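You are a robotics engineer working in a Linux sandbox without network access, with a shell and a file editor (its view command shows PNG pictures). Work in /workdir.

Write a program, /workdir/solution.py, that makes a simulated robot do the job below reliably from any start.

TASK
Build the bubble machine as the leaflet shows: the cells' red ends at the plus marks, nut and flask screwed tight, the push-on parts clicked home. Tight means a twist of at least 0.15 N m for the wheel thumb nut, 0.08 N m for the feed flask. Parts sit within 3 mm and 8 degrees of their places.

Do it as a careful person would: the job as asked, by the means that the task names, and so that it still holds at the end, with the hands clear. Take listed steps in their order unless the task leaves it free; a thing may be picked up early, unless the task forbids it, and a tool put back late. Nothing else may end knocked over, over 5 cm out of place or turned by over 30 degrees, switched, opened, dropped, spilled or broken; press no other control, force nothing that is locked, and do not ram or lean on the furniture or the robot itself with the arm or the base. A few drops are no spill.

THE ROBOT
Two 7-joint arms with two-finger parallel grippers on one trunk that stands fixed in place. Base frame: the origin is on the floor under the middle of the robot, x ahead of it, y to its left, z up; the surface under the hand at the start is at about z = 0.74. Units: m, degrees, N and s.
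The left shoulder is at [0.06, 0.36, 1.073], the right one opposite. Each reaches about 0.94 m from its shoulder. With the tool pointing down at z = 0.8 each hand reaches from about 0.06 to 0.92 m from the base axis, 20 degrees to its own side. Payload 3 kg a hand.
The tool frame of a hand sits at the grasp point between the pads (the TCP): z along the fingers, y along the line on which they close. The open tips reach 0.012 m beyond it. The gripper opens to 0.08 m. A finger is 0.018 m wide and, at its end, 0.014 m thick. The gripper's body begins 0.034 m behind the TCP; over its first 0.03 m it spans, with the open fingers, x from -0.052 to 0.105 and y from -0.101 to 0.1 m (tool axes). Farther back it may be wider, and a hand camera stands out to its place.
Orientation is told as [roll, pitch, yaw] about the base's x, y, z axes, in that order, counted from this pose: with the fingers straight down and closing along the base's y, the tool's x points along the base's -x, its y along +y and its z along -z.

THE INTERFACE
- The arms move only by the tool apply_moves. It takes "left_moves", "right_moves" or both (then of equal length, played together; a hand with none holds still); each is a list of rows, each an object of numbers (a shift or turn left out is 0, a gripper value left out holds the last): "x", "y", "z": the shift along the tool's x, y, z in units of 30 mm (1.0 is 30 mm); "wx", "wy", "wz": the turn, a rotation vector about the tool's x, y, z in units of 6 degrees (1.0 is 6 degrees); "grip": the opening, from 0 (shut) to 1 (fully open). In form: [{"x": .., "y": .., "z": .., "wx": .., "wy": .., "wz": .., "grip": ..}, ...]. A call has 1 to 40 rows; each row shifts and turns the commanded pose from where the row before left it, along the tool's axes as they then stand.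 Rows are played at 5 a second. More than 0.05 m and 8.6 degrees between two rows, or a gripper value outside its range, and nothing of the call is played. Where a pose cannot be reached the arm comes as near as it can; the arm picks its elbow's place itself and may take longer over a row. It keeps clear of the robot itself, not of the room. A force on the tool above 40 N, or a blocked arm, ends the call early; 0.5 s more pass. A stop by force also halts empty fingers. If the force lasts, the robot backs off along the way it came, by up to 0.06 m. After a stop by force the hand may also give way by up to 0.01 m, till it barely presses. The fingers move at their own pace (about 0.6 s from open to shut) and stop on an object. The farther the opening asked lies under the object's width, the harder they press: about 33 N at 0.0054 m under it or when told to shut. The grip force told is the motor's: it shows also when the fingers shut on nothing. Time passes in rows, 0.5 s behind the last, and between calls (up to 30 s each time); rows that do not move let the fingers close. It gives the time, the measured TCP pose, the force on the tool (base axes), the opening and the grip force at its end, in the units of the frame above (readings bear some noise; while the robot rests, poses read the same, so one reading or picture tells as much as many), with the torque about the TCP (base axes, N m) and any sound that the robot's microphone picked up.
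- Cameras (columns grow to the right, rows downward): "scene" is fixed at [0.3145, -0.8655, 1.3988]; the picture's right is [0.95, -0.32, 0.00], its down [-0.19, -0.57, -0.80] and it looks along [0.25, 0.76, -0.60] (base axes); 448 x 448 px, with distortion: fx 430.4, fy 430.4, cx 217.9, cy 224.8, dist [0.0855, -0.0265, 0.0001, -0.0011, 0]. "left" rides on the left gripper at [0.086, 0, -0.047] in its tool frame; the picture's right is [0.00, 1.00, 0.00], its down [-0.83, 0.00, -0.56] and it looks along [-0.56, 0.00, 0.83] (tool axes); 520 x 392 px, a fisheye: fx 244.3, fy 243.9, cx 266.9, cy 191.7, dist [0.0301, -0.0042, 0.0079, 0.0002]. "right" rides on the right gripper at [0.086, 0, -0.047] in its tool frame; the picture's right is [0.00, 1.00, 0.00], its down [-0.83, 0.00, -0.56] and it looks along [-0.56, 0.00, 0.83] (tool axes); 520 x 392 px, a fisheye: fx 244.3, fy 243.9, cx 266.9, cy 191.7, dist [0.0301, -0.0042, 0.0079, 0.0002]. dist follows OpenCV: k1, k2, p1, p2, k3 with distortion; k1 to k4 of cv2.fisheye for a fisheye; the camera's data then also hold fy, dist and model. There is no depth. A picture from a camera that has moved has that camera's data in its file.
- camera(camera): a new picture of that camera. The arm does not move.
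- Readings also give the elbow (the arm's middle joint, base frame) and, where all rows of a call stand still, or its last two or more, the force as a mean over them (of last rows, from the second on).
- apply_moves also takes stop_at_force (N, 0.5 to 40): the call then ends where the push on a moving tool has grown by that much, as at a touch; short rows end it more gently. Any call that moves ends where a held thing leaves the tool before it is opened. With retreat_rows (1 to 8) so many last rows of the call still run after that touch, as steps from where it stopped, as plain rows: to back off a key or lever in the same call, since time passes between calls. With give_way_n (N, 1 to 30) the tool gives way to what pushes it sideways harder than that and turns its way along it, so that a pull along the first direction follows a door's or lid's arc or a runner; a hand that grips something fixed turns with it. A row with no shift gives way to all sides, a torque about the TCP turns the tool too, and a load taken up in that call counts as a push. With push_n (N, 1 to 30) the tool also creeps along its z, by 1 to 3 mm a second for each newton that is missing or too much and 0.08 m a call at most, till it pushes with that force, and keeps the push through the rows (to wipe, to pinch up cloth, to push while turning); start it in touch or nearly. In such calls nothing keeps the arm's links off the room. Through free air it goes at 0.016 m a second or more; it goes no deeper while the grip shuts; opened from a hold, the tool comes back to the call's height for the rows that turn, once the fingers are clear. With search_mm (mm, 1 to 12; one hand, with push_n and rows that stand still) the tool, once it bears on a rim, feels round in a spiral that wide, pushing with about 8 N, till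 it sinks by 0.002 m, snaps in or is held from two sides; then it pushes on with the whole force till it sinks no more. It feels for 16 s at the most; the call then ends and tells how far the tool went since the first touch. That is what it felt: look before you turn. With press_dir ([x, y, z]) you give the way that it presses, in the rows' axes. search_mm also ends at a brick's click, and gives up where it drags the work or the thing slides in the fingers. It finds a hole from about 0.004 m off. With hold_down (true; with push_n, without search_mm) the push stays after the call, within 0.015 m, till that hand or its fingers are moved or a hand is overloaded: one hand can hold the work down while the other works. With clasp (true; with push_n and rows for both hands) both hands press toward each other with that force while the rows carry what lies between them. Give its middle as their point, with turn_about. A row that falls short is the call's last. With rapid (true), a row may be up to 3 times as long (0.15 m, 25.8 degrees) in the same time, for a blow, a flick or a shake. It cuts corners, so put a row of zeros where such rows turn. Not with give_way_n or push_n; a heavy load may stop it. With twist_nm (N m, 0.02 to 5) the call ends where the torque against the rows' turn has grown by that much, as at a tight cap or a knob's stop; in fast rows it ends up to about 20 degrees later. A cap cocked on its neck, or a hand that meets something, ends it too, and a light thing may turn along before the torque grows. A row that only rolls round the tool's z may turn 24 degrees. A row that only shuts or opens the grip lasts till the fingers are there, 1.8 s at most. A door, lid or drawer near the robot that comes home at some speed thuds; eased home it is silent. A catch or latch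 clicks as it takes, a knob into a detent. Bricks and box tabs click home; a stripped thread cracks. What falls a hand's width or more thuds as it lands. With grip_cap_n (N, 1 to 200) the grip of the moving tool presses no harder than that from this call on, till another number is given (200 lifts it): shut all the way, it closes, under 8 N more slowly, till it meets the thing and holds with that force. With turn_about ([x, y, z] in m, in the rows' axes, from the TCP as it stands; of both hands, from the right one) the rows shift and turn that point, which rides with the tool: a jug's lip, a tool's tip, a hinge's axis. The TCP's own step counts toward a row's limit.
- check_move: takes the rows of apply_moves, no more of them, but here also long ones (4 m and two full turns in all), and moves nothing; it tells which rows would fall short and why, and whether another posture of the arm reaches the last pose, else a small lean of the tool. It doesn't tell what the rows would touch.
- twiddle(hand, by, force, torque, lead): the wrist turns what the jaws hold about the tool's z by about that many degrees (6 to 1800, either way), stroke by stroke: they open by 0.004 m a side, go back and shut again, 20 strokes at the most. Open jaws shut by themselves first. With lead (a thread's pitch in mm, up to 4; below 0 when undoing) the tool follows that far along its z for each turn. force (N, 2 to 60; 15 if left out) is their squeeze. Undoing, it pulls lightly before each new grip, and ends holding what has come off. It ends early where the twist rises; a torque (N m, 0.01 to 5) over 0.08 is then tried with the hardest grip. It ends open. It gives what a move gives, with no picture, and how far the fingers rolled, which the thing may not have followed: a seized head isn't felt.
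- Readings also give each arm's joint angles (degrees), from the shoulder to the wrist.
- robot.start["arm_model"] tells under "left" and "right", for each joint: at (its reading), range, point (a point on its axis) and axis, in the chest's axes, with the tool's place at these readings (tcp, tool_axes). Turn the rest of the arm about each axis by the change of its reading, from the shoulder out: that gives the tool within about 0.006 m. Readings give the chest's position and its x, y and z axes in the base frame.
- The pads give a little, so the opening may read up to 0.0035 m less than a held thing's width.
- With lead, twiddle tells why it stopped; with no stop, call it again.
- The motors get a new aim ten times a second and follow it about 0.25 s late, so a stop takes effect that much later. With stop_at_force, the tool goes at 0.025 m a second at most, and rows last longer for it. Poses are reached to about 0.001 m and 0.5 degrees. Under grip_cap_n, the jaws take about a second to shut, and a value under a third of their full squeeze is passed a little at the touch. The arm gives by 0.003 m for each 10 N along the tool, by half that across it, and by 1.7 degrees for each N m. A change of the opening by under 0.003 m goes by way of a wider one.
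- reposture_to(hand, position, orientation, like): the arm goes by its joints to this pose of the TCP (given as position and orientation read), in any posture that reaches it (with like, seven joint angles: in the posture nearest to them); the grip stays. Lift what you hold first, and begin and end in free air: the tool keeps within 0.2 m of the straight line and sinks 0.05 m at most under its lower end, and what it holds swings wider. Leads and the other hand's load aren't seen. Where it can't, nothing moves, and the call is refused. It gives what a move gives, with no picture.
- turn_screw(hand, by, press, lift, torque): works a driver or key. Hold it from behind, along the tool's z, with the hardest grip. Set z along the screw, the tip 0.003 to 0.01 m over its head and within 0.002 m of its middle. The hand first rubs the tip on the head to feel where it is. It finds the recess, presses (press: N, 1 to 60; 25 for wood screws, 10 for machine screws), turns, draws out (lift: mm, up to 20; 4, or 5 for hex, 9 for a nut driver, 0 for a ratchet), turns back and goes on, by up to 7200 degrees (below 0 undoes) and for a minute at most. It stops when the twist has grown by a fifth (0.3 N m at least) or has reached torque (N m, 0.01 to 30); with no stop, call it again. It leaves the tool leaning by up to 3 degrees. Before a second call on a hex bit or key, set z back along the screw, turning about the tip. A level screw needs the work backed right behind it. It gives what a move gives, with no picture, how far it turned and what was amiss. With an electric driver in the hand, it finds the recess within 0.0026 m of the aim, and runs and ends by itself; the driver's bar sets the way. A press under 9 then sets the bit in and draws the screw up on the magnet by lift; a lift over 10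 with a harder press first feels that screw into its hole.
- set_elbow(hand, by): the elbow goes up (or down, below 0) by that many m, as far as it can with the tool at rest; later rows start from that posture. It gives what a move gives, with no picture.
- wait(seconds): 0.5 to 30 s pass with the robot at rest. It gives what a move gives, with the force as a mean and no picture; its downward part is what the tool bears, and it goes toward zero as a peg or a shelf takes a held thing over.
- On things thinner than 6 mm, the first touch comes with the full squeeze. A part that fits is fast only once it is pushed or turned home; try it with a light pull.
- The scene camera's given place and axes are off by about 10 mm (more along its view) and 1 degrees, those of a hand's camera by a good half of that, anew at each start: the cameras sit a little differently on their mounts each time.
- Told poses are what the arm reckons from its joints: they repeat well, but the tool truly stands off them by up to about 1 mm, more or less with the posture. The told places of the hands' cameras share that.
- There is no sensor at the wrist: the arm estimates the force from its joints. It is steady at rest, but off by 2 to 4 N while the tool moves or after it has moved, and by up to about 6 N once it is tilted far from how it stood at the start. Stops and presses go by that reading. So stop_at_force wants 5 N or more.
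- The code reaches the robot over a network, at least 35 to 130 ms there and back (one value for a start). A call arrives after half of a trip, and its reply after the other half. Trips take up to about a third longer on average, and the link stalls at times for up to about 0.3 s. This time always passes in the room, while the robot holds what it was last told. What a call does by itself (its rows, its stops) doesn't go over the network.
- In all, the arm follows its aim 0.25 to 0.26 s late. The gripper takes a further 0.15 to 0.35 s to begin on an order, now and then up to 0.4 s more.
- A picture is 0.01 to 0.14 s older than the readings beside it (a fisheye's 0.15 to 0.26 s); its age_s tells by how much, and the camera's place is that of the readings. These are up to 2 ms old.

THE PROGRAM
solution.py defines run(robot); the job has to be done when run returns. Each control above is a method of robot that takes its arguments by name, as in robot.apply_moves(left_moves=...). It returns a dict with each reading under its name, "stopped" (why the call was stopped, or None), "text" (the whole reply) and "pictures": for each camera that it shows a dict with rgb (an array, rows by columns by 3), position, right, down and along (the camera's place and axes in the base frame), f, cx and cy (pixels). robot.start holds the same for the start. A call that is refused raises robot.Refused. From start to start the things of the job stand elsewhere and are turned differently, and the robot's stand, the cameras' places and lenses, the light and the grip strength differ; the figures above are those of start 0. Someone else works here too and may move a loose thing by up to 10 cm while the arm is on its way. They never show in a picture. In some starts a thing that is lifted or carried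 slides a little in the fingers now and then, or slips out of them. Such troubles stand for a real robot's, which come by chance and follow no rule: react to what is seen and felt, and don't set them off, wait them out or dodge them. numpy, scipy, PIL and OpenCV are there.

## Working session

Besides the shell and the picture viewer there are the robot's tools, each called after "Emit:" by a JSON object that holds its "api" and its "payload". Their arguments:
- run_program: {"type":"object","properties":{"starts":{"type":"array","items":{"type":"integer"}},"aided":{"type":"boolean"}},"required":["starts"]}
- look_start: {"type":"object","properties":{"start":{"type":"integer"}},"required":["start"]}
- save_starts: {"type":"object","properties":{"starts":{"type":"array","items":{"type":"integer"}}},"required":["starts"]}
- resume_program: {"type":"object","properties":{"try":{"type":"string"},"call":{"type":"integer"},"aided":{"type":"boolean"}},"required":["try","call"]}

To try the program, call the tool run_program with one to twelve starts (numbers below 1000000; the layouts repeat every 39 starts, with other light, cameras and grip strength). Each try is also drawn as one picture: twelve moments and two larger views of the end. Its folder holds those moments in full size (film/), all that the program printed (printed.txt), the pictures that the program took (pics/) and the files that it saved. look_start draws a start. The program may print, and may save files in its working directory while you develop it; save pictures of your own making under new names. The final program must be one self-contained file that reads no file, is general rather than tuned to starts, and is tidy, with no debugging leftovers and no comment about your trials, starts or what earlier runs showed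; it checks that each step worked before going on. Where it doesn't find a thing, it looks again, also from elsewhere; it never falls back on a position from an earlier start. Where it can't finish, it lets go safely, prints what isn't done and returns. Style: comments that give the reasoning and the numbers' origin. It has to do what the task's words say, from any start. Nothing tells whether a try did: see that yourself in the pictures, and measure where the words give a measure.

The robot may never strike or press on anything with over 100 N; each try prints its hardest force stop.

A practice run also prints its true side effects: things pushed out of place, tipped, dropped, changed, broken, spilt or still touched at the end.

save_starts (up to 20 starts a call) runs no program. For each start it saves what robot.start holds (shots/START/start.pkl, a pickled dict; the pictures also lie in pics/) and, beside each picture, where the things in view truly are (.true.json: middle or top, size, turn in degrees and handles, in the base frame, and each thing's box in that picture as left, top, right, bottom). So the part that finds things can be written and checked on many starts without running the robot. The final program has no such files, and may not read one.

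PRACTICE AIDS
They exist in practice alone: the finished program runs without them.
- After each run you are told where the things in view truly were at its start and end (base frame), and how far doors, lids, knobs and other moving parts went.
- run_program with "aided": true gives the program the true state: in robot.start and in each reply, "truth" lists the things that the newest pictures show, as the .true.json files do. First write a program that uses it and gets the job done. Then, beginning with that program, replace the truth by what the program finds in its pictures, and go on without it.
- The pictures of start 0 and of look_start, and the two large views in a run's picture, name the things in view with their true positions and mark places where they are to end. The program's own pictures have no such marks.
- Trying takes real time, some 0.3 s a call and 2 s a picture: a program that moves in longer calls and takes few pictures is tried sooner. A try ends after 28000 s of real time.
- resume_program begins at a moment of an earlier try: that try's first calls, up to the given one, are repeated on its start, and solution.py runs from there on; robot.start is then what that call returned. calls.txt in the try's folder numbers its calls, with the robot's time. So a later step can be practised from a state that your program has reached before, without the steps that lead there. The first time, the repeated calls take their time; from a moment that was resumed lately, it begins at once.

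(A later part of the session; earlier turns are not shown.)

Emit:
{"api": "run_program", "payload": {"starts": [93,101,102,103,104,110,94,96,99,100,107,108], "aided": true}}

```text
start 93: the program ran to its end; ended at 3566 s after 1481 calls; force stops 0; side effects: none; picture: runs/016_start93/film.png
truly, at the start (base frame, m): machine base middle [0.62, -0.002, 0.792], turned -90.0 degrees; battery cell middle [0.545, 0.265, 0.75], turned 55.0 degrees; battery cell middle [0.602, 0.195, 0.747], turned -72.0 degrees; wheel gearbox middle [0.659, 0.21, 0.785], turned 56.0 degrees; drip dish middle [0.653, 0.313, 0.753], turned 179.0 degrees; foam wick middle [0.725, 0.324, 0.766], turned -30.0 degrees; bubble wand middle [0.457, -0.208, 0.747], turned 80.0 degrees; bubble wand middle [0.551, -0.435, 0.747], turned 163.0 degrees; bubble wand middle [0.777, -0.295, 0.747], turned 85.0 degrees; bubble wand middle [0.505, -0.359, 0.747], turned 145.0 degrees; bubble wand middle [0.488, 0.11, 0.747], turned -52.0 degrees; bubble wand middle [0.588, -0.262, 0.747], turned -160.0 degrees; wheel hub middle [0.771, -0.158, 0.749], turned -41.0 degrees; battery cover middle [0.476, -0.068, 0.75], turned -78.0 degrees; speed knob middle [0.619, -0.182, 0.749], turned -57.0 degrees; fan motor middle [0.468, 0.309, 0.759], turned 114.0 degrees
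truly, at the end (base frame, m): machine base middle [0.62, -0.001, 0.792], turned -90.0 degrees; wheel gearbox middle [0.645, 0.01, 0.805], turned 90.0 degrees; drip dish middle [0.645, -0.066, 0.773], turned -96.0 degrees; foam wick middle [0.646, -0.066, 0.79], turned -53.0 degrees; bubble wand middle [0.555, -0.27, 0.747], turned -60.0 degrees; bubble wand middle [0.6, 0.786, 0.747], turned 60.0 degrees; bubble wand middle [0.6, 0.685, 0.751], turned -60.0 degrees; bubble wand middle [0.629, 0.736, 0.747], turned 0.0 degrees; bubble wand middle [0.554, 0.331, 0.747], turned -60.0 degrees; bubble wand middle [0.616, -0.404, 0.743], turned -60.0 degrees; wheel hub middle [0.57, 0.736, 0.746], turned 180.0 degrees; battery cover middle [0.577, 0.01, 0.77], turned -90.0 degrees; speed knob middle [0.577, 0.108, 0.769], turned -34.0 degrees; air duct middle [0.645, 0.085, 0.788], turned 98.0 degrees; wheel thumb nut middle [0.69, -0.318, 0.748], turned -104.0 degrees; feed arm middle [0.72, -0.434, 0.748], turned -120.0 degrees
the battery cell slipped out of the fingers; trying again
the wheel gearbox slipped out of the fingers; trying again
the speed knob slipped out of the fingers; trying again
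the speed knob isn't where it was; trying again
the feed flask slipped out of the fingers; trying again
the fan motor slipped out of the fingers; trying again
the fan slipped out of the fingers; trying again
the bubble wand slipped out of the fingers; trying again
the bubble wand slipped out of the fingers; trying again
the bubble wand slipped out of the fingers; trying again
the bubble wand slipped out of the fingers; trying again
the fingers met something on their way down to the bubble wand; trying again
the fingers met something on their way down to the bubble wand; trying again
the fingers met something on their way down to the bubble wand; trying again
the wheel hub isn't where it was; trying again
the wheel hub doesn't sit right
the fingers didn't close on the bubble wand; trying again
the wheel hub slipped out of the fingers; trying again
Stopped: the wheel hub couldn't be mounted
Not in place: wheel hub, wheel thumb nut, feed flask, bubble wand, bubble wand, bubble wand, bubble wand, bubble wand, bubble wand, feed arm.

start 101: the program ran to its end; ended at 1879 s after 785 calls; force stops 0; side effects: none; picture: runs/016_start101/film.png
truly, at the start (base frame, m): machine base middle [0.514, -0.044, 0.792], turned -88.0 degrees; battery cell middle [0.374, 0.166, 0.747], turned -167.0 degrees; battery cell middle [0.527, 0.17, 0.747], turned 113.0 degrees; wheel gearbox middle [0.655, 0.213, 0.785], turned 16.0 degrees; drip dish middle [0.427, 0.297, 0.753], turned 23.0 degrees; foam wick middle [0.611, 0.136, 0.766], turned 91.0 degrees; bubble wand middle [0.363, -0.31, 0.747], turned 63.0 degrees; bubble wand middle [0.577, -0.491, 0.747], turned 136.0 degrees; bubble wand middle [0.429, -0.261, 0.747], turned -93.0 degrees;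 bubble wand middle [0.53, -0.33, 0.747], turned 150.0 degrees; bubble wand middle [0.554, -0.237, 0.747], turned -80.0 degrees; bubble wand middle [0.394, -0.168, 0.747], turned -72.0 degrees; wheel hub middle [0.671, -0.228, 0.749], turned -15.0 degrees; battery cover middle [0.382, 0.036, 0.75], turned -82.0 degrees; speed knob middle [0.367, -0.071, 0.749], turned -7.0 degrees; fan motor middle [0.69, 0.343, 0.759], turned 118.0 degrees
truly, at the end (base frame, m): machine base middle [0.514, -0.044, 0.792], turned -88.0 degrees; wheel gearbox middle [0.538, -0.032, 0.805], turned 94.0 degrees; drip dish middle [0.542, -0.106, 0.773], turned -156.0 degrees; foam wick middle [0.542, -0.106, 0.79], turned 42.0 degrees; bubble wand middle [0.486, -0.005, 0.829], turned 153.0 degrees; bubble wand middle [0.589, -0.059, 0.829], turned -28.0 degrees; bubble wand middle [0.587, 0.0, 0.829], turned 33.0 degrees; bubble wand middle [0.535, 0.026, 0.829], turned 93.0 degrees; bubble wand middle [0.54, -0.09, 0.829], turned -87.0 degrees; bubble wand middle [0.489, -0.063, 0.829], turned -147.0 degrees; wheel hub middle [0.538, -0.032, 0.827], turned 32.0 degrees; battery cover middle [0.47, -0.034, 0.77], turned -88.0 degrees; speed knob middle [0.467, 0.064, 0.769], turned 39.0 degrees; fan middle [0.536, 0.043, 0.798], turned 56.0 degrees; air duct middle [0.536, 0.043, 0.788], turned 174.0 degrees; wheel thumb nut middle [0.538, -0.032, 0.844], turned -22.0 degrees
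the battery cover slipped out of the fingers; trying again
the foam wick slipped out of the fingers; trying again
the wheel gearbox slipped out of the fingers; trying again
the fan motor slipped out of the fingers; trying again
the bubble wand slipped out of the fingers; trying again
the bubble wand slipped out of the fingers; trying again
the bubble wand slipped out of the fingers; trying again
The bubble machine is built.

start 102: the program ran to its end; ended at 1768 s after 730 calls; force stops 0; side effects: none; picture: runs/016_start102/film.png
truly, at the start (base frame, m): machine base middle [0.513, 0.033, 0.792], turned -96.0 degrees; battery cell middle [0.443, 0.24, 0.753], turned 14.0 degrees; battery cell middle [0.468, 0.335, 0.75], turned 76.0 degrees; wheel gearbox middle [0.492, 0.433, 0.785], turned 3.0 degrees; drip dish middle [0.379, 0.434, 0.753], turned -88.0 degrees; foam wick middle [0.348, 0.125, 0.766], turned -168.0 degrees; bubble wand middle [0.367, 0.002, 0.747], turned 97.0 degrees; bubble wand middle [0.52, -0.344, 0.747], turned -79.0 degrees; bubble wand middle [0.435, -0.172, 0.747], turned -113.0 degrees; bubble wand middle [0.374, -0.092, 0.747], turned 9.0 degrees; bubble wand middle [0.653, -0.074, 0.747], turned -72.0 degrees; bubble wand middle [0.747, -0.342, 0.747], turned -35.0 degrees; wheel hub middle [0.796, -0.21, 0.749], turned 56.0 degrees; battery cover middle [0.397, 0.139, 0.75], turned -90.0 degrees; speed knob middle [0.679, 0.102, 0.749], turned 0.0 degrees; fan motor middle [0.558, 0.324, 0.759], turned -132.0 degrees
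truly, at the end (base frame, m): machine base middle [0.513, 0.032, 0.792], turned -96.0 degrees; wheel gearbox middle [0.539, 0.041, 0.805], turned -95.0 degrees; drip dish middle [0.532, -0.033, 0.773], turned -96.0 degrees; foam wick middle [0.532, -0.033, 0.79], turned 17.0 degrees; bubble wand middle [0.531, -0.016, 0.829], turned -97.0 degrees; bubble wand middle [0.485, 0.019, 0.829], turned -157.0 degrees; bubble wand middle [0.546, 0.099, 0.829], turned 84.0 degrees; bubble wand middle [0.493, 0.077, 0.829], turned 143.0 degrees; bubble wand middle [0.585, 0.006, 0.829], turned -37.0 degrees; bubble wand middle [0.593, 0.064, 0.829], turned 23.0 degrees; wheel hub middle [0.539, 0.042, 0.827], turned 23.0 degrees; battery cover middle [0.471, 0.049, 0.77], turned -96.0 degrees; speed knob middle [0.482, 0.146, 0.769], turned -53.0 degrees; fan middle [0.547, 0.115, 0.798], turned -168.0 degrees; air duct middle [0.547, 0.115, 0.788], turned -99.0 degrees; wheel thumb nut middle [0.539, 0.041, 0.844], turned 33.0 degrees
the foam wick slipped out of the fingers; trying again
the wheel hub slipped out of the fingers; trying again
the bubble wand slipped out of the fingers; trying again
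the bubble wand slipped out of the fingers; trying again
the bubble wand isn't where it was; trying again
the bubble wand slipped out of the fingers; trying again
the feed flask slipped out of the fingers; trying again
The bubble machine is built.

start 103: the program ran to its end; ended at 1399 s after 623 calls; force stops 0; side effects: none; picture: runs/016_start103/film.png
truly, at the start (base frame, m): machine base middle [0.609, 0.068, 0.792], turned -83.0 degrees; battery cell middle [0.565, 0.355, 0.747], turned -8.0 degrees; battery cell middle [0.627, 0.257, 0.747], turned -96.0 degrees; wheel gearbox middle [0.498, 0.409, 0.785], turned 152.0 degrees; drip dish middle [0.713, 0.29, 0.753], turned -119.0 degrees; foam wick middle [0.6, 0.421, 0.766], turned -150.0 degrees; bubble wand middle [0.652, -0.146, 0.747], turned -29.0 degrees; bubble wand middle [0.475, -0.033, 0.747], turned 103.0 degrees; bubble wand middle [0.668, -0.393, 0.747], turned -127.0 degrees; bubble wand middle [0.659, -0.286, 0.747], turned -78.0 degrees; bubble wand middle [0.519, -0.245, 0.747], turned -151.0 degrees; bubble wand middle [0.554, -0.146, 0.747], turned 105.0 degrees; wheel hub middle [0.77, -0.157, 0.749], turned 144.0 degrees; battery cover middle [0.458, 0.144, 0.75], turned -86.0 degrees; speed knob middle [0.483, -0.174, 0.749], turned -61.0 degrees; fan motor middle [0.757, 0.388, 0.759], turned -32.0 degrees
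truly, at the end (base frame, m): machine base middle [0.61, 0.068, 0.792], turned -84.0 degrees; wheel gearbox middle [0.633, 0.083, 0.805], turned 98.0 degrees; drip dish middle [0.642, 0.008, 0.773], turned -4.0 degrees; foam wick middle [0.641, 0.008, 0.79], turned 124.0 degrees; bubble wand middle [0.678, 0.12, 0.829], turned 39.0 degrees; bubble wand middle [0.624, 0.14, 0.829], turned 100.0 degrees; bubble wand middle [0.687, 0.062, 0.829], turned -21.0 degrees; bubble wand middle [0.642, 0.025, 0.829], turned -81.0 degrees; bubble wand middle [0.588, 0.047, 0.829], turned -141.0 degrees; bubble wand middle [0.579, 0.104, 0.829], turned 159.0 degrees; wheel hub middle [0.633, 0.083, 0.827], turned 159.0 degrees; battery cover middle [0.566, 0.075, 0.77], turned -83.0 degrees; speed knob middle [0.555, 0.172, 0.769], turned -25.0 degrees; fan middle [0.625, 0.157, 0.798], turned 60.0 degrees; air duct middle [0.625, 0.157, 0.788], turned 59.0 degrees; wheel thumb nut middle [0.633, 0.083, 0.844], turned 51.0 degrees
the foam wick slipped out of the fingers; trying again
the bubble wand slipped out of the fingers; trying again
the bubble wand slipped out of the fingers; trying again
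The bubble machine is built.

start 104: the program ran to its end; ended at 1430 s after 626 calls; force stops 0; side effects: none; picture: runs/016_start104/film.png
truly, at the start (base frame, m): machine base middle [0.735, -0.064, 0.792], turned -89.0 degrees; battery cell middle [0.534, 0.097, 0.747], turned 107.0 degrees; battery cell middle [0.57, 0.262, 0.747], turned -161.0 degrees; wheel gearbox middle [0.73, 0.21, 0.785], turned -15.0 degrees; drip dish middle [0.607, 0.37, 0.753], turned -98.0 degrees; foam wick middle [0.86, 0.262, 0.766], turned -52.0 degrees; bubble wand middle [0.659, -0.272, 0.747], turned -52.0 degrees; bubble wand middle [0.567, -0.314, 0.747], turned -92.0 degrees; bubble wand middle [0.579, -0.127, 0.747], turned 168.0 degrees; bubble wand middle [0.669, -0.384, 0.747], turned 165.0 degrees; bubble wand middle [0.875, -0.161, 0.747], turned 164.0 degrees; bubble wand middle [0.87, -0.046, 0.747], turned 82.0 degrees; wheel hub middle [0.762, -0.286, 0.749], turned -74.0 degrees; battery cover middle [0.607, 0.0, 0.75], turned -95.0 degrees; speed knob middle [0.545, -0.031, 0.749], turned 58.0 degrees; fan motor middle [0.619, 0.256, 0.759], turned 156.0 degrees
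truly, at the end (base frame, m): machine base middle [0.735, -0.063, 0.792], turned -89.0 degrees; wheel gearbox middle [0.762, -0.292, 0.803], turned 40.0 degrees; drip dish middle [0.607, 0.37, 0.753], turned -98.0 degrees; foam wick middle [0.86, 0.262, 0.766], turned -52.0 degrees; bubble wand middle [0.659, -0.272, 0.747], turned -52.0 degrees; bubble wand middle [0.567, -0.314, 0.747], turned -92.0 degrees; bubble wand middle [0.579, -0.127, 0.747], turned 168.0 degrees; bubble wand middle [0.675, -0.494, 0.747], turned 150.0 degrees; bubble wand middle [0.875, -0.161, 0.747], turned 164.0 degrees; bubble wand middle [0.69, -0.39, 0.747], turned 0.0 degrees; wheel hub middle [0.763, -0.286, 0.749], turned -74.0 degrees; battery cover middle [0.692, -0.052, 0.77], turned -89.0 degrees; speed knob middle [0.69, 0.046, 0.769], turned -21.0 degrees; fan motor middle [0.619, 0.256, 0.759], turned 156.0 degrees; fan middle [0.849, 0.37, 0.752], turned 2.0 degrees; air duct middle [0.809, 0.185, 0.768], turned -76.0 degrees
the battery cell slipped out of the fingers; trying again
the battery cell slipped out of the fingers; trying again
the battery cell slipped out of the fingers; trying again
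the battery cover slipped out of the fingers; trying again
the battery cover isn't where it was; trying again
the feed flask isn't where it was; trying again
the feed flask slipped out of the fingers; trying again
the feed arm slipped out of the fingers; trying again
the wheel gearbox slipped out of the fingers; trying again
Stopped: the wheel gearbox couldn't be mounted
Not in place: wheel hub, air duct, drip dish, wheel thumb nut, wheel gearbox, foam wick, feed flask, fan, bubble wand, bubble wand, bubble wand, bubble wand, bubble wand, bubble wand, feed arm, fan motor.

start 110: the program ran to its end; ended at 1991 s after 848 calls; force stops 0; side effects: none; picture: runs/016_start110/film.png
truly, at the start (base frame, m): machine base middle [0.574, -0.163, 0.792], turned -91.0 degrees; battery cell middle [0.405, 0.08, 0.75], turned -154.0 degrees; battery cell middle [0.546, 0.159, 0.747], turned 165.0 degrees; wheel gearbox middle [0.613, 0.195, 0.785], turned -116.0 degrees; drip dish middle [0.529, 0.209, 0.753], turned 147.0 degrees; foam wick middle [0.428, 0.192, 0.766], turned 154.0 degrees; bubble wand middle [0.416, -0.264, 0.747], turned -98.0 degrees; bubble wand middle [0.442, -0.533, 0.747], turned 166.0 degrees; bubble wand middle [0.395, -0.395, 0.747], turned 68.0 degrees; bubble wand middle [0.543, -0.588, 0.747], turned -27.0 degrees; bubble wand middle [0.708, -0.475, 0.747], turned 3.0 degrees; bubble wand middle [0.528, -0.49, 0.747], turned -76.0 degrees; wheel hub middle [0.745, -0.37, 0.749], turned 106.0 degrees; battery cover middle [0.444, -0.132, 0.75], turned 105.0 degrees; speed knob middle [0.709, -0.203, 0.749], turned 122.0 degrees; fan motor middle [0.782, -0.021, 0.759], turned 138.0 degrees
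truly, at the end (base frame, m): machine base middle [0.574, -0.163, 0.792], turned -90.0 degrees; wheel gearbox middle [0.599, -0.152, 0.805], turned -90.0 degrees; drip dish middle [0.599, -0.227, 0.773], turned -99.0 degrees; foam wick middle [0.599, -0.227, 0.79], turned 113.0 degrees; bubble wand middle [0.649, -0.182, 0.829], turned -31.0 degrees; bubble wand middle [0.598, -0.21, 0.829], turned -91.0 degrees; bubble wand middle [0.55, -0.122, 0.829], turned 149.0 degrees; bubble wand middle [0.651, -0.124, 0.829], turned 29.0 degrees; bubble wand middle [0.601, -0.094, 0.829], turned 89.0 degrees; bubble wand middle [0.549, -0.18, 0.829], turned -151.0 degrees; wheel hub middle [0.6, -0.152, 0.827], turned 149.0 degrees; battery cover middle [0.531, -0.151, 0.77], turned 90.0 degrees; speed knob middle [0.532, -0.053, 0.769], turned 77.0 degrees; fan middle [0.599, -0.077, 0.798], turned -163.0 degrees; air duct middle [0.6, -0.077, 0.788], turned 113.0 degrees; wheel thumb nut middle [0.599, -0.152, 0.844], turned -101.0 degrees
the drip dish slipped out of the fingers; trying again
the battery cell slipped out of the fingers; trying again
the fan motor slipped out of the fingers; trying again
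the air duct slipped out of the fingers; trying again
the foam wick slipped out of the fingers; trying again
the bubble wand slipped out of the fingers; trying again
the bubble wand isn't where it was; trying again
the wheel thumb nut slipped out of the fingers; trying again
the feed flask slipped out of the fingers; trying again
The bubble machine is built.

start 94: the program ran to its end; ended at 1846 s after 775 calls; force stops 0; side effects: none; picture: runs/016_start94/film.png
truly, at the start (base frame, m): machine base middle [0.62, 0.048, 0.792], turned -90.0 degrees; battery cell middle [0.451, 0.357, 0.747], turned -161.0 degrees; battery cell middle [0.595, 0.304, 0.747], turned 50.0 degrees; wheel gearbox middle [0.699, 0.356, 0.785], turned -136.0 degrees; drip dish middle [0.53, 0.353, 0.753], turned -99.0 degrees; foam wick middle [0.627, 0.468, 0.766], turned 98.0 degrees; bubble wand middle [0.468, -0.141, 0.747], turned 87.0 degrees; bubble wand middle [0.485, -0.263, 0.747], turned -92.0 degrees; bubble wand middle [0.491, 0.016, 0.747], turned 5.0 degrees; bubble wand middle [0.646, -0.303, 0.747], turned 67.0 degrees; bubble wand middle [0.514, -0.364, 0.747], turned 160.0 degrees; bubble wand middle [0.58, -0.171, 0.747], turned 123.0 degrees; wheel hub middle [0.761, -0.075, 0.749], turned -141.0 degrees; battery cover middle [0.477, 0.139, 0.75], turned -81.0 degrees; speed knob middle [0.439, -0.061, 0.749], turned -104.0 degrees; fan motor middle [0.519, -0.11, 0.759], turned 2.0 degrees
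truly, at the end (base frame, m): machine base middle [0.612, 0.047, 0.792], turned -90.0 degrees; wheel gearbox middle [0.637, 0.059, 0.805], turned -89.0 degrees; drip dish middle [0.637, -0.016, 0.773], turned -6.0 degrees; foam wick middle [0.637, -0.016, 0.79], turned 64.0 degrees; bubble wand middle [0.634, 0.117, 0.829], turned 93.0 degrees; bubble wand middle [0.639, 0.001, 0.829], turned -87.0 degrees; bubble wand middle [0.585, 0.086, 0.829], turned 153.0 degrees; bubble wand middle [0.588, 0.028, 0.829], turned -147.0 degrees; bubble wand middle [0.688, 0.032, 0.829], turned -27.0 degrees; bubble wand middle [0.686, 0.091, 0.829], turned 33.0 degrees; wheel hub middle [0.637, 0.059, 0.827], turned -87.0 degrees; battery cover middle [0.569, 0.059, 0.77], turned -90.0 degrees; speed knob middle [0.569, 0.157, 0.769], turned -120.0 degrees; fan middle [0.637, 0.134, 0.798], turned 54.0 degrees; air duct middle [0.637, 0.134, 0.788], turned -68.0 degrees; wheel thumb nut middle [0.637, 0.059, 0.844], turned 53.0 degrees
the battery cell slipped out of the fingers; trying again
the wheel gearbox slipped out of the fingers; trying again
the fan motor slipped out of the fingers; trying again
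the drip dish slipped out of the fingers; trying again
the air duct slipped out of the fingers; trying again
the bubble wand slipped out of the fingers; trying again
the bubble wand slipped out of the fingers; trying again
the bubble wand slipped out of the fingers; trying again
the wheel thumb nut slipped out of the fingers; trying again
The bubble machine is built.

start 96: the program ran to its end; ended at 1339 s after 573 calls; force stops 1, the hardest at 40 N; side effects: none; picture: runs/016_start96/film.png
truly, at the start (base frame, m): machine base middle [0.631, -0.057, 0.792], turned -87.0 degrees; battery cell middle [0.44, 0.15, 0.747], turned 47.0 degrees; battery cell middle [0.513, 0.214, 0.747], turned -33.0 degrees; wheel gearbox middle [0.583, 0.318, 0.785], turned 9.0 degrees; drip dish middle [0.673, 0.415, 0.753], turned -146.0 degrees; foam wick middle [0.685, 0.322, 0.766], turned 169.0 degrees; bubble wand middle [0.479, -0.288, 0.747], turned -90.0 degrees; bubble wand middle [0.854, -0.394, 0.747], turned -47.0 degrees; bubble wand middle [0.579, -0.267, 0.747], turned 45.0 degrees; bubble wand middle [0.614, -0.379, 0.747], turned -22.0 degrees; bubble wand middle [0.504, -0.437, 0.747], turned -23.0 degrees; bubble wand middle [0.847, -0.258, 0.747], turned -143.0 degrees; wheel hub middle [0.703, -0.257, 0.749], turned -86.0 degrees; battery cover middle [0.5, -0.029, 0.75], turned -86.0 degrees; speed knob middle [0.503, -0.205, 0.749], turned -57.0 degrees; fan motor middle [0.626, 0.113, 0.759], turned 13.0 degrees
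truly, at the end (base frame, m): machine base middle [0.631, -0.057, 0.792], turned -87.0 degrees; wheel gearbox middle [0.656, -0.044, 0.805], turned -87.0 degrees; drip dish middle [0.673, 0.415, 0.753], turned -146.0 degrees; foam wick middle [0.685, 0.322, 0.766], turned 169.0 degrees; bubble wand middle [0.479, -0.288, 0.747], turned -90.0 degrees; bubble wand middle [0.854, -0.394, 0.747], turned -47.0 degrees; bubble wand middle [0.579, -0.267, 0.747], turned 45.0 degrees; bubble wand middle [0.614, -0.379, 0.747], turned -22.0 degrees; bubble wand middle [0.504, -0.437, 0.747], turned -23.0 degrees; bubble wand middle [0.72, -0.465, 0.747], turned -120.0 degrees; wheel hub middle [0.703, -0.257, 0.749], turned -86.0 degrees; battery cover middle [0.587, -0.048, 0.77], turned -87.0 degrees; speed knob middle [0.582, 0.05, 0.769], turned -9.0 degrees; fan motor middle [0.623, -0.003, 0.772], turned 8.0 degrees; fan middle [0.653, 0.03, 0.782], turned 129.0 degrees; air duct middle [0.711, 0.176, 0.768], turned -175.0 degrees
the battery cell slipped out of the fingers; trying again
the battery cell slipped out of the fingers; trying again
the fingers didn't close on the battery cell; trying again
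the fan motor slipped out of the fingers; trying again
the fan doesn't sit right
Stopped: the fan couldn't be mounted
Not in place: wheel hub, air duct, drip dish, wheel thumb nut, foam wick, feed flask, fan, bubble wand, bubble wand, bubble wand, bubble wand, bubble wand, bubble wand, feed arm.

start 99: the program ran to its end; ended at 3035 s after 1186 calls; force stops 1, the hardest at 44 N; side effects: none; picture: runs/016_start99/film.png
truly, at the start (base frame, m): machine base middle [0.566, -0.154, 0.792], turned 90.0 degrees; battery cell middle [0.473, -0.012, 0.747], turned -7.0 degrees; battery cell middle [0.57, 0.034, 0.747], turned -102.0 degrees; wheel gearbox middle [0.48, 0.15, 0.785], turned 133.0 degrees; drip dish middle [0.726, 0.223, 0.753], turned 82.0 degrees; foam wick middle [0.646, 0.207, 0.766], turned -99.0 degrees; bubble wand middle [0.458, -0.511, 0.747], turned 25.0 degrees; bubble wand middle [0.484, -0.586, 0.747], turned -177.0 degrees; bubble wand middle [0.488, -0.405, 0.747], turned -4.0 degrees; bubble wand middle [0.554, -0.499, 0.747], turned -102.0 degrees; bubble wand middle [0.762, -0.389, 0.747], turned -119.0 degrees; bubble wand middle [0.739, -0.221, 0.747], turned 28.0 degrees; wheel hub middle [0.663, -0.381, 0.749], turned -87.0 degrees; battery cover middle [0.43, -0.108, 0.75], turned 95.0 degrees; speed knob middle [0.438, -0.219, 0.749], turned -90.0 degrees; fan motor middle [0.572, 0.097, 0.759], turned 5.0 degrees
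truly, at the end (base frame, m): machine base middle [0.567, -0.154, 0.792], turned 90.0 degrees; wheel gearbox middle [0.542, -0.165, 0.805], turned 92.0 degrees; drip dish middle [0.542, -0.091, 0.773], turned 50.0 degrees; foam wick middle [0.542, -0.091, 0.79], turned -147.0 degrees; bubble wand middle [0.541, -0.107, 0.829], turned 92.0 degrees; bubble wand middle [0.544, -0.223, 0.829], turned -88.0 degrees; bubble wand middle [0.591, -0.134, 0.829], turned 32.0 degrees; bubble wand middle [0.492, -0.195, 0.829], turned -148.0 degrees; bubble wand middle [0.593, -0.193, 0.829], turned -28.0 degrees; bubble wand middle [0.491, -0.137, 0.829], turned 151.0 degrees; wheel hub middle [0.542, -0.165, 0.827], turned -88.0 degrees; battery cover middle [0.61, -0.165, 0.77], turned 90.0 degrees; speed knob middle [0.61, -0.263, 0.769], turned -105.0 degrees; fan motor middle [0.542, -0.24, 0.779], turned -60.0 degrees; fan middle [0.542, -0.24, 0.798], turned 19.0 degrees; air duct middle [0.615, -0.704, 0.768], turned 112.0 degrees
the battery cell slipped out of the fingers; trying again
the air duct slipped out of the fingers; trying again
the battery cell slipped out of the fingers; trying again
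the speed knob slipped out of the fingers; trying again
the fan motor slipped out of the fingers; trying again
the air duct wouldn't go home; trying again
the air duct wouldn't go home; trying again
the air duct wouldn't go home; trying again
the air duct wouldn't go home; trying again
the air duct wouldn't go home; trying again
the air duct wouldn't go home; trying again
the air duct wouldn't go home; trying again
the air duct wouldn't go home; trying again
the air duct wouldn't go home; trying again
the air duct wouldn't go home; trying again
the foam wick slipped out of the fingers; trying again
the wheel hub slipped out of the fingers; trying again
the fingers didn't close on the bubble wand; trying again
Not in place: air duct, foam wick.

start 100: the program ran to its end; ended at 1698 s after 727 calls; force stops 0; side effects: none; picture: runs/016_start100/film.png
truly, at the start (base frame, m): machine base middle [0.613, -0.048, 0.792], turned -92.0 degrees; battery cell middle [0.481, 0.126, 0.753], turned -180.0 degrees; battery cell middle [0.516, 0.203, 0.751], turned 59.0 degrees; wheel gearbox middle [0.597, 0.161, 0.785], turned 98.0 degrees; drip dish middle [0.732, 0.33, 0.753], turned 104.0 degrees; foam wick middle [0.664, 0.246, 0.766], turned -120.0 degrees; bubble wand middle [0.526, -0.364, 0.747], turned 66.0 degrees; bubble wand middle [0.458, -0.469, 0.747], turned 89.0 degrees; bubble wand middle [0.735, -0.392, 0.747], turned 99.0 degrees; bubble wand middle [0.484, -0.126, 0.747], turned -99.0 degrees; bubble wand middle [0.508, -0.235, 0.747], turned -152.0 degrees; bubble wand middle [0.575, -0.473, 0.747], turned -88.0 degrees; wheel hub middle [0.774, -0.26, 0.749], turned -117.0 degrees; battery cover middle [0.472, -0.008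, 0.75], turned -91.0 degrees; speed knob middle [0.424, -0.19, 0.749], turned -37.0 degrees; fan motor middle [0.716, 0.121, 0.759], turned 180.0 degrees
truly, at the end (base frame, m): machine base middle [0.613, -0.048, 0.792], turned -92.0 degrees; wheel gearbox middle [0.639, -0.037, 0.805], turned 89.0 degrees; drip dish middle [0.637, -0.113, 0.773], turned -104.0 degrees; foam wick middle [0.637, -0.113, 0.79], turned -128.0 degrees; bubble wand middle [0.59, -0.005, 0.829], turned 147.0 degrees; bubble wand middle [0.642, 0.021, 0.829], turned 87.0 degrees; bubble wand middle [0.691, -0.011, 0.829], turned 27.0 degrees; bubble wand middle [0.688, -0.068, 0.829], turned -32.0 degrees; bubble wand middle [0.635, -0.095, 0.829], turned -93.0 degrees; bubble wand middle [0.587, -0.063, 0.829], turned -154.0 degrees; wheel hub middle [0.639, -0.037, 0.827], turned 147.0 degrees; battery cover middle [0.571, -0.035, 0.77], turned -92.0 degrees; speed knob middle [0.574, 0.063, 0.769], turned -24.0 degrees; fan middle [0.641, 0.038, 0.798], turned -92.0 degrees; air duct middle [0.641, 0.038, 0.788], turned 103.0 degrees; wheel thumb nut middle [0.639, -0.037, 0.844], turned 52.0 degrees
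the battery cell isn't where it was; trying again
the speed knob slipped out of the fingers; trying again
the feed flask slipped out of the fingers; trying again
the bubble wand slipped out of the fingers; trying again
the fan slipped out of the fingers; trying again
the wheel hub slipped out of the fingers; trying again
the bubble wand slipped out of the fingers; trying again
The bubble machine is built.

start 107: the program ran to its end; ended at 1741 s after 741 calls; force stops 0; side effects: none; picture: runs/016_start107/film.png
truly, at the start (base frame, m): machine base middle [0.488, 0.025, 0.792], turned -95.0 degrees; battery cell middle [0.324, 0.332, 0.747], turned 162.0 degrees; battery cell middle [0.395, 0.297, 0.747], turned 85.0 degrees; wheel gearbox middle [0.593, 0.455, 0.785], turned -120.0 degrees; drip dish middle [0.619, 0.239, 0.753], turned 98.0 degrees; foam wick middle [0.362, 0.442, 0.766], turned 116.0 degrees; bubble wand middle [0.328, -0.151, 0.747], turned -151.0 degrees; bubble wand middle [0.442, -0.198, 0.747], turned 73.0 degrees; bubble wand middle [0.579, -0.421, 0.747], turned 18.0 degrees; bubble wand middle [0.388, -0.317, 0.747], turned 150.0 degrees; bubble wand middle [0.654, -0.34, 0.747], turned 112.0 degrees; bubble wand middle [0.363, -0.462, 0.747], turned -168.0 degrees; wheel hub middle [0.55, -0.202, 0.749], turned -161.0 degrees; battery cover middle [0.354, -0.016, 0.75], turned -80.0 degrees; speed knob middle [0.352, -0.23, 0.749], turned 70.0 degrees; fan motor middle [0.533, 0.337, 0.759], turned -93.0 degrees
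truly, at the end (base frame, m): machine base middle [0.488, 0.025, 0.792], turned -95.0 degrees; wheel gearbox middle [0.514, 0.034, 0.805], turned -94.0 degrees; drip dish middle [0.508, -0.041, 0.773], turned -174.0 degrees; foam wick middle [0.507, -0.041, 0.79], turned 32.0 degrees; bubble wand middle [0.508, -0.023, 0.829], turned -96.0 degrees; bubble wand middle [0.52, 0.093, 0.829], turned 84.0 degrees; bubble wand middle [0.467, 0.069, 0.829], turned 145.0 degrees; bubble wand middle [0.461, 0.011, 0.829], turned -156.0 degrees; bubble wand middle [0.562, 0.001, 0.829], turned -35.0 degrees; bubble wand middle [0.567, 0.059, 0.829], turned 25.0 degrees; wheel hub middle [0.514, 0.035, 0.827], turned -156.0 degrees; battery cover middle [0.447, 0.04, 0.77], turned -95.0 degrees; speed knob middle [0.456, 0.138, 0.769], turned 95.0 degrees; fan middle [0.521, 0.109, 0.798], turned -24.0 degrees; air duct middle [0.521, 0.109, 0.788], turned -115.0 degrees; wheel thumb nut middle [0.514, 0.034, 0.844], turned -123.0 degrees
the battery cell slipped out of the fingers; trying again
the feed arm slipped out of the fingers; trying again
the drip dish slipped out of the fingers; trying again
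the wheel hub slipped out of the fingers; trying again
the bubble wand slipped out of the fingers; trying again
the bubble wand slipped out of the fingers; trying again
The bubble machine is built.

start 108: the program ran to its end; ended at 1551 s after 658 calls; force stops 0; side effects: none; picture: runs/016_start108/film.png
truly, at the start (base frame, m): machine base middle [0.62, -0.102, 0.792], turned -90.0 degrees; battery cell middle [0.459, 0.188, 0.747], turned -131.0 degrees; battery cell middle [0.565, 0.126, 0.753], turned -174.0 degrees; wheel gearbox middle [0.626, 0.113, 0.785], turned 70.0 degrees; drip dish middle [0.568, 0.261, 0.753], turned 134.0 degrees; foam wick middle [0.467, 0.039, 0.766], turned 6.0 degrees; bubble wand middle [0.788, -0.296, 0.747], turned -172.0 degrees; bubble wand middle [0.671, -0.299, 0.747], turned 85.0 degrees; bubble wand middle [0.624, -0.575, 0.747], turned -69.0 degrees; bubble wand middle [0.5, -0.398, 0.747], turned 0.0 degrees; bubble wand middle [0.61, -0.302, 0.747], turned -83.0 degrees; bubble wand middle [0.493, -0.472, 0.747], turned -168.0 degrees; wheel hub middle [0.803, -0.481, 0.749], turned -4.0 degrees; battery cover middle [0.486, -0.06, 0.75], turned -91.0 degrees; speed knob middle [0.536, -0.296, 0.749], turned -98.0 degrees; fan motor middle [0.45, -0.182, 0.759], turned 102.0 degrees
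truly, at the end (base frame, m): machine base middle [0.619, -0.101, 0.792], turned -90.0 degrees; wheel gearbox middle [0.644, -0.09, 0.805], turned 91.0 degrees; drip dish middle [0.644, -0.165, 0.773], turned 149.0 degrees; foam wick middle [0.645, -0.164, 0.79], turned -17.0 degrees; bubble wand middle [0.593, -0.119, 0.829], turned -151.0 degrees; bubble wand middle [0.595, -0.06, 0.829], turned 149.0 degrees; bubble wand middle [0.695, -0.062, 0.829], turned 29.0 degrees; bubble wand middle [0.645, -0.032, 0.829], turned 89.0 degrees; bubble wand middle [0.694, -0.12, 0.829], turned -30.0 degrees; bubble wand middle [0.644, -0.148, 0.829], turned -90.0 degrees; wheel hub middle [0.644, -0.09, 0.827], turned 29.0 degrees; battery cover middle [0.576, -0.09, 0.77], turned -90.0 degrees; speed knob middle [0.576, 0.008, 0.769], turned -38.0 degrees; fan motor middle [0.644, -0.015, 0.779], turned 117.0 degrees; fan middle [0.644, -0.015, 0.798], turned -163.0 degrees; air duct middle [0.644, -0.015, 0.788], turned 149.0 degrees
the battery cell slipped out of the fingers; trying again
the wheel gearbox slipped out of the fingers; trying again
the air duct slipped out of the fingers; trying again
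the bubble wand slipped out of the fingers; trying again
The bubble machine is built.
```

```bash
cd /workdir; grep -n "DROP motor" runs/016_start96/notes.txt runs/016_start99/notes.txt; awk '/DROP motor/{f=1} f' runs/016_start96/notes.txt | cut -c1-210 | head -70
```

```text
runs/016_start96/notes.txt:121:297 DROP motor [651.8 32.1 822.7]
runs/016_start99/notes.txt:134:320 DROP motor [541.8 -241.3 798.2]
297 DROP motor [651.8 32.1 822.7]
297 TROUBLE the fan motor slipped out of the fingers
305   locate motor 0.58 [622.8 -3.6 772.9]
316     find motor 145.70 0.74 [623.9 -4.1 771.7] 89.57
316     find motor -9.88 0.45 [622.8 4.2 771.4] 90.12
316     find motor -78.04 0.40 [614.5 0.2 767.0] 159.01
316     truth [624.0 -4.0 772.0] 90 7.00
316 NO ERRAND motor
322   locate motor 0.76 [623.8 -4.0 771.5]
332     find motor 152.70 0.75 [624.0 -3.9 771.5] 89.59
332     find motor -13.46 0.45 [622.9 4.5 771.4] 89.71
332     truth [624.0 -4.0 772.0] 90 7.00
332 NO ERRAND motor
338   locate motor 0.75 [623.6 -4.3 772.0]
348     find motor 164.86 0.75 [624.1 -3.8 771.6] 89.06
348     find motor -12.46 0.45 [622.7 4.5 771.3] 90.02
348     find motor -84.38 0.41 [624.2 1.9 779.2] 0.00
348     truth [624.0 -4.0 772.0] 90 7.00
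348 NO ERRAND motor
348 SKIP motor
348 fan mount left 0.56 0.49 37.40 29.40 [628.3 259.5 765.5] [652.4 31.9 811.8] 0.00 0.01 15.40 0.00 0.00
350   elbow right -0.24 -0.07 0.51
354   hover 0.89 [-0.25 -0.03 0.00] 0.71
357   grip 14.80 [28.6] [0.0 0.1 0.1 1.8 7.0 -2.2]
362   base 0.86 [-0.1 -1.7 -0.3 0.1 -0.3 0.9]
362   hold 0.98 -0.18 -0.57 [-0.0 -0.0 -0.0 -0.0 -0.9 2.0] 14.80
364     [0.3 -0.7 -3.1] [-0.50 0.10 0.00] stops so far: 1, the hardest at 40 N
365     [0.9 -0.9 -16.9] [-4.0 1.6 14.9] stops so far: 1, the hardest at 40 N
366     [2.1 -1.6 -17.2] [-4.6 2.5 23.0] stops so far: 1, the hardest at 40 N
370   base 0.87 [0.3 0.0 0.0 -0.0 -0.1 -0.6]
370   seated fan 0.13 [0.1 -0.0 3.3] 3.00
379   seated fan 0.06 [-0.03 -0.29 0.19] 4.57
379 UNMOUNT fan
385   locate fan 0.48 [654.0 24.3 769.8]
394   elbow left -0.09 -0.05 0.32
396     truth [653.0 30.0 782.0] 0 129.00
405   locate fan 0.33 [654.1 29.0 784.1]
416     truth [653.0 30.0 782.0] 0 129.00
418   elbow left 0.22 0.05 0.81
436   locate fan 0.25 [765.2 41.8 755.4]
452   elbow left 0.27 0.05 1.22
466   locate fan 0.25
466 NO ERRAND fan
469   elbow right 0.13 0.03 0.30
473   elbow right -0.11 -0.05 0.46
487   locate fan 0.25
490   elbow left -0.15 -0.04 0.54
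494   elbow left 0.10 0.08 0.30
508   locate fan 0.28 [514.8 129.4 754.0]
518 NO ERRAND fan
520   elbow left 0.22 0.06 0.24
522   elbow right 0.16 0.07 0.44
539   locate fan 0.25
558   locate fan 0.30 [517.3 128.1 753.7]
568 NO ERRAND fan
568 SKIP fan
573   elbow left 0.20 0.07 0.50
```

```bash
cd /workdir; awk '/DROP motor/{f=1} f' runs/016_start99/notes.txt | cut -c1-210 | head -90
```

```text
320 DROP motor [541.8 -241.3 798.2]
320 TROUBLE the fan motor slipped out of the fingers
330   locate motor 0.72 [542.5 -240.2 778.6]
341     find motor 49.06 0.65 [542.5 -241.3 778.6] 0.00
341     truth [542.0 -241.0 779.0] 0 -63.00
341 motor mount right 0.73 0.71 38 38 [542.5 -241.3 785.4] [541.3 -241.2 786.3] 0.00 0.01 24 0.00 0.00
345   hover 0.82 [0.34 0.99 0.00] 0.00
348   grip 22.70 [33.7] [0.2 0.7 0.3 0.0 -3.5 1.7]
349     [0.74 0.89 -0.87] [1.0 -1.3 5.3] stops so far: 1, the hardest at 44 N
350     [0.84 0.89 -0.87] [-2.2 -2.2 15.3] stops so far: 1, the hardest at 44 N
351     [0.84 0.89 -0.97] [-5.5 -3.6 23.2] stops so far: 1, the hardest at 44 N
355   base 0.87 [0.3 -0.7 -0.2 0.2 -0.3 3.7]
355   seated motor 0.70 [0.32 -0.28 0.36] 0.44
355 fan mount right 1.16 0.49 37.40 29.40 [542.2 199.4 765.5] [542.3 -240.9 811.5] 0.00 0.03 15.40 0.00 0.00
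359   hover 0.86 [0.94 0.28 0.00] 0.05
362   grip 14.80 [32.6] [0.3 -0.6 0.0 -1.7 -7.0 2.6]
367   base 0.90 [-0.5 0.4 0.3 -0.1 0.5 -1.1]
367   hold 0.96 0.16 -0.60 [0.2 -0.3 0.0 0.6 -0.9 -20.8] 14.80
369     [0.02 0.23 -0.03] [0.20 -0.60 0.90] heard: snap | stops so far: 1, the hardest at 44 N | stopped in row 6 (right hand): the force on the tool chan
373   base 0.90 [0.4 0.1 -0.1 -0.1 -0.1 -1.2]
373   seated fan 0.95 [0.22 -0.23 0.67] 0.31
373 dish mount left 0.51 1.30 74 66 [725.9 223.2 764.0] [539.0 -90.9 784.3] 0.00 0.01 52 0.00 0.00
375   elbow right -0.12 -0.07 0.71
379   hover 0.83 [-0.47 -0.08 0.00] 0.00
382   grip 51.10 [32.8] [0.1 0.6 0.1 -3.5 -1.7 -4.4]
387   base 0.88 [-0.3 -0.1 -0.3 -0.1 0.2 -14.0]
387   hold 0.94 0.16 -0.14 [-0.2 -0.1 0.1 0.5 -0.9 0.0] 51.10
389     [0.41 -0.39 0.07] [-1.00 0.90 0.00] stops so far: 1, the hardest at 44 N | stopped in row 5 (left hand): the force on the tool changed by as much 
393   base 0.91 [0.9 -0.1 0.1 0.1 0.0 1.3]
393   seated dish 0.59 [0.0 0.2 -2.3] 0.28
393 duct RELAY right 2.77 1.09 78 70 [629.7 -708.3 773.5] [602.6 -730.5 771.0] 33.23 60.00 56 0.00 0.00
398   hover 0.45 [7.5 -5.0 0.0] 3.84
398 duct RELAY right 2.73 1.10 78 70 [636.2 -712.7 773.7] [602.6 -730.5 771.0] 30.00 60.00 56 0.00 0.00
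402   hover 0.48 [-0.09 0.09 0.00] 1.55
405   grip 55.80 [33.0] [-0.1 -0.6 0.7 -4.4 -0.0 4.4]
408   elbow right 0.15 0.03 0.86
411   hold 1.00 0.94 -0.19 [-0.6 -0.1 0.7 -0.1 -7.0 -18.6] 55.80
412   set down [-0.09 -0.49 0.64]
414 duct mount right 0.29 0.60 79 71 [600.0 -735.0 790.0] [540.7 -240.0 810.0] 0.00 0.01 57 0.00 0.00
418   hover 0.85 [0.4 -1.8 0.0] 0.00
421   grip 56.20 [32.8] [0.3 -0.9 -0.2 -1.7 1.7 3.0]
426   base 0.88 [-0.2 0.3 0.3 -0.0 0.0 13.9]
426   hold 0.92 -0.32 0.04 [1.2 -0.1 -0.2 0.7 0.2 -0.1] 56.20
428     [0.6 -0.4 50.6] [0.30 -0.30 -0.40] stops so far: 1, the hardest at 44 N | stopped in row 3 (right hand): the force on the tool changed by as much
429     [1.1 0.0 50.5] [-1.0 -0.4 14.7] stops so far: 1, the hardest at 44 N
430     [0.7 3.1 50.3] [-2.2 -1.7 10.1] the right tool went since the first touch: [-0.0003, 0.0031, -0.0004] | stops so far: 1, the hardest at 44 N
431     [2.3 4.5 50.1] [-3.2 -0.5 24.2] stops so far: 1, the hardest at 44 N
435   base 0.86 [0.1 0.3 -0.1 0.0 -0.1 -0.3]
435   hold 0.87 -0.49 2.33 [0.1 -0.0 -0.4 -0.7 40.7 1.5] 56.20
437     [0.3 -0.2 50.8] [0.50 -0.80 0.50] stops so far: 1, the hardest at 44 N | stopped in row 3 (right hand): the force on the tool changed by as much
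438     [0.7 -0.1 50.7] [-3.7 -1.7 14.3] stops so far: 1, the hardest at 44 N
439     [-1.7 -2.4 50.5] [3.7 0.4 9.5] the right tool went since the first touch: [-0.0023, -0.0024, 0.0] | stops so far: 1, the hardest at 44 N
440     [-1.2 -2.4 50.4] [-1.9 -1.5 26.7] stops so far: 1, the hardest at 44 N
444   base 0.88 [-0.0 0.0 0.1 -0.0 0.0 -0.8]
444   hold 0.82 -0.11 0.30 [-0.0 -0.0 -0.0 -0.7 2.2 3.0] 56.20
446     [0.6 0.8 50.6] [-0.20 0.20 0.20] stops so far: 1, the hardest at 44 N | stopped in row 3 (right hand): the force on the tool changed by as much
447     [0.6 0.8 50.4] [-1.4 0.1 13.2] stops so far: 1, the hardest at 44 N
448     [-2.2 0.4 50.5] [1.1 -3.5 10.1] the right tool went since the first touch: [-0.0026, -0.0003, 0.0] | stops so far: 1, the hardest at 44 N
449     [-2.3 0.8 50.4] [-1.1 -2.7 25.1] stops so far: 1, the hardest at 44 N
449 TROUBLE the air duct wouldn't go home
454   hold 0.90 0.46 -0.48 [-0.0 -0.0 0.1 -1.3 4.1 5.5] 56.20
455   set down [0.37 -0.52 0.10]
457 duct mount right 0.29 0.65 79 71 [570.0 -705.0 790.0] [541.3 -240.5 810.3] 0.00 0.00 57 0.00 0.00
461   hover 0.85 [0.59 0.69 0.00] 0.00
464   grip 56.50 [32.6] [0.5 -0.6 0.0 -0.0 3.5 3.5]
469   base 0.76 [-0.1 -1.1 0.1 -0.1 -0.1 -1.5]
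469   hold 0.92 0.36 -0.70 [0.6 -0.2 0.0 0.9 -0.8 0.0] 56.50
471     [0.6 0.5 50.5] [0.10 -0.40 0.30] stops so far: 1, the hardest at 44 N | stopped in row 3 (right hand): the force on the tool changed by as much
472     [0.8 0.6 50.3] [-2.3 -1.3 13.9] stops so far: 1, the hardest at 44 N
473     [0.7 4.3 50.2] [-1.2 0.3 7.7] the right tool went since the first touch: [-0.0001, 0.0035, -0.0002] | stops so far: 1, the hardest at 44 N
474     [1.1 4.5 49.9] [-4.1 -0.7 24.0] stops so far: 1, the hardest at 44 N
478   base 0.93 [0.5 0.4 -0.4 0.1 -0.0 -0.2]
478   hold 0.95 -0.40 0.07 [0.4 -0.0 -0.2 -0.4 0.9 -0.0] 56.90
480     [0.3 0.1 50.7] [0.50 -0.30 0.40] stops so far: 1, the hardest at 44 N | stopped in row 3 (right hand): the force on the tool changed by as much
481     [0.7 0.3 50.6] [-3.6 -0.9 12.9] stops so far: 1, the hardest at 44 N
482     [-1.0 -2.4 50.9] [4.2 -0.1 7.3] the right tool went since the first touch: [-0.0018, -0.0026, 0.0] | stops so far: 1, the hardest at 44 N
483     [-0.6 -2.2 50.8] [-0.4 -2.8 24.8] stops so far: 1, the hardest at 44 N
487   base 0.94 [-0.1 -0.6 0.5 -0.2 0.0 -2.1]
487   hold 0.97 -0.28 -0.52 [0.0 -0.0 -0.1 0.2 -5.3 -0.2] 56.90
489     [0.6 -0.5 50.3] [1.4 0.5 0.5] stops so far: 1, the hardest at 44 N | stopped in row 3 (right hand): the force on the tool changed by as much
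490     [0.8 -0.5 50.2] [-1.0 0.8 12.1] stops so far: 1, the hardest at 44 N
491     [-1.9 -0.6 50.1] [2.4 -0.2 10.2] the right tool went since the first touch: [-0.0029, -0.0002, 0.0] | stops so far: 1, the hardest at 44 N
492     [-1.5 0.0 50.2] [-2.2 -2.0 24.3] stops so far: 1, the hardest at 44 N
492 TROUBLE the air duct wouldn't go home
497   hold 0.96 -0.37 -0.36 [0.1 0.1 -0.2 -0.8 -4.2 -0.8] 56.90
498   set down [1.6 -0.6 0.3]
500 duct mount right 0.29 0.70 79 71 [600.0 -735.0 790.0] [542.3 -240.1 810.5] 0.00 0.01 57 0.00 0.00
504   hover 0.85 [1.16 0.40 0.00] 0.00
507   grip 56.20 [32.9] [-0.4 0.4 -0.1 -3.5 -0.0 4.2]
512   base 0.83 [0.4 0.8 -0.2 0.1 -0.2 7.6]
```

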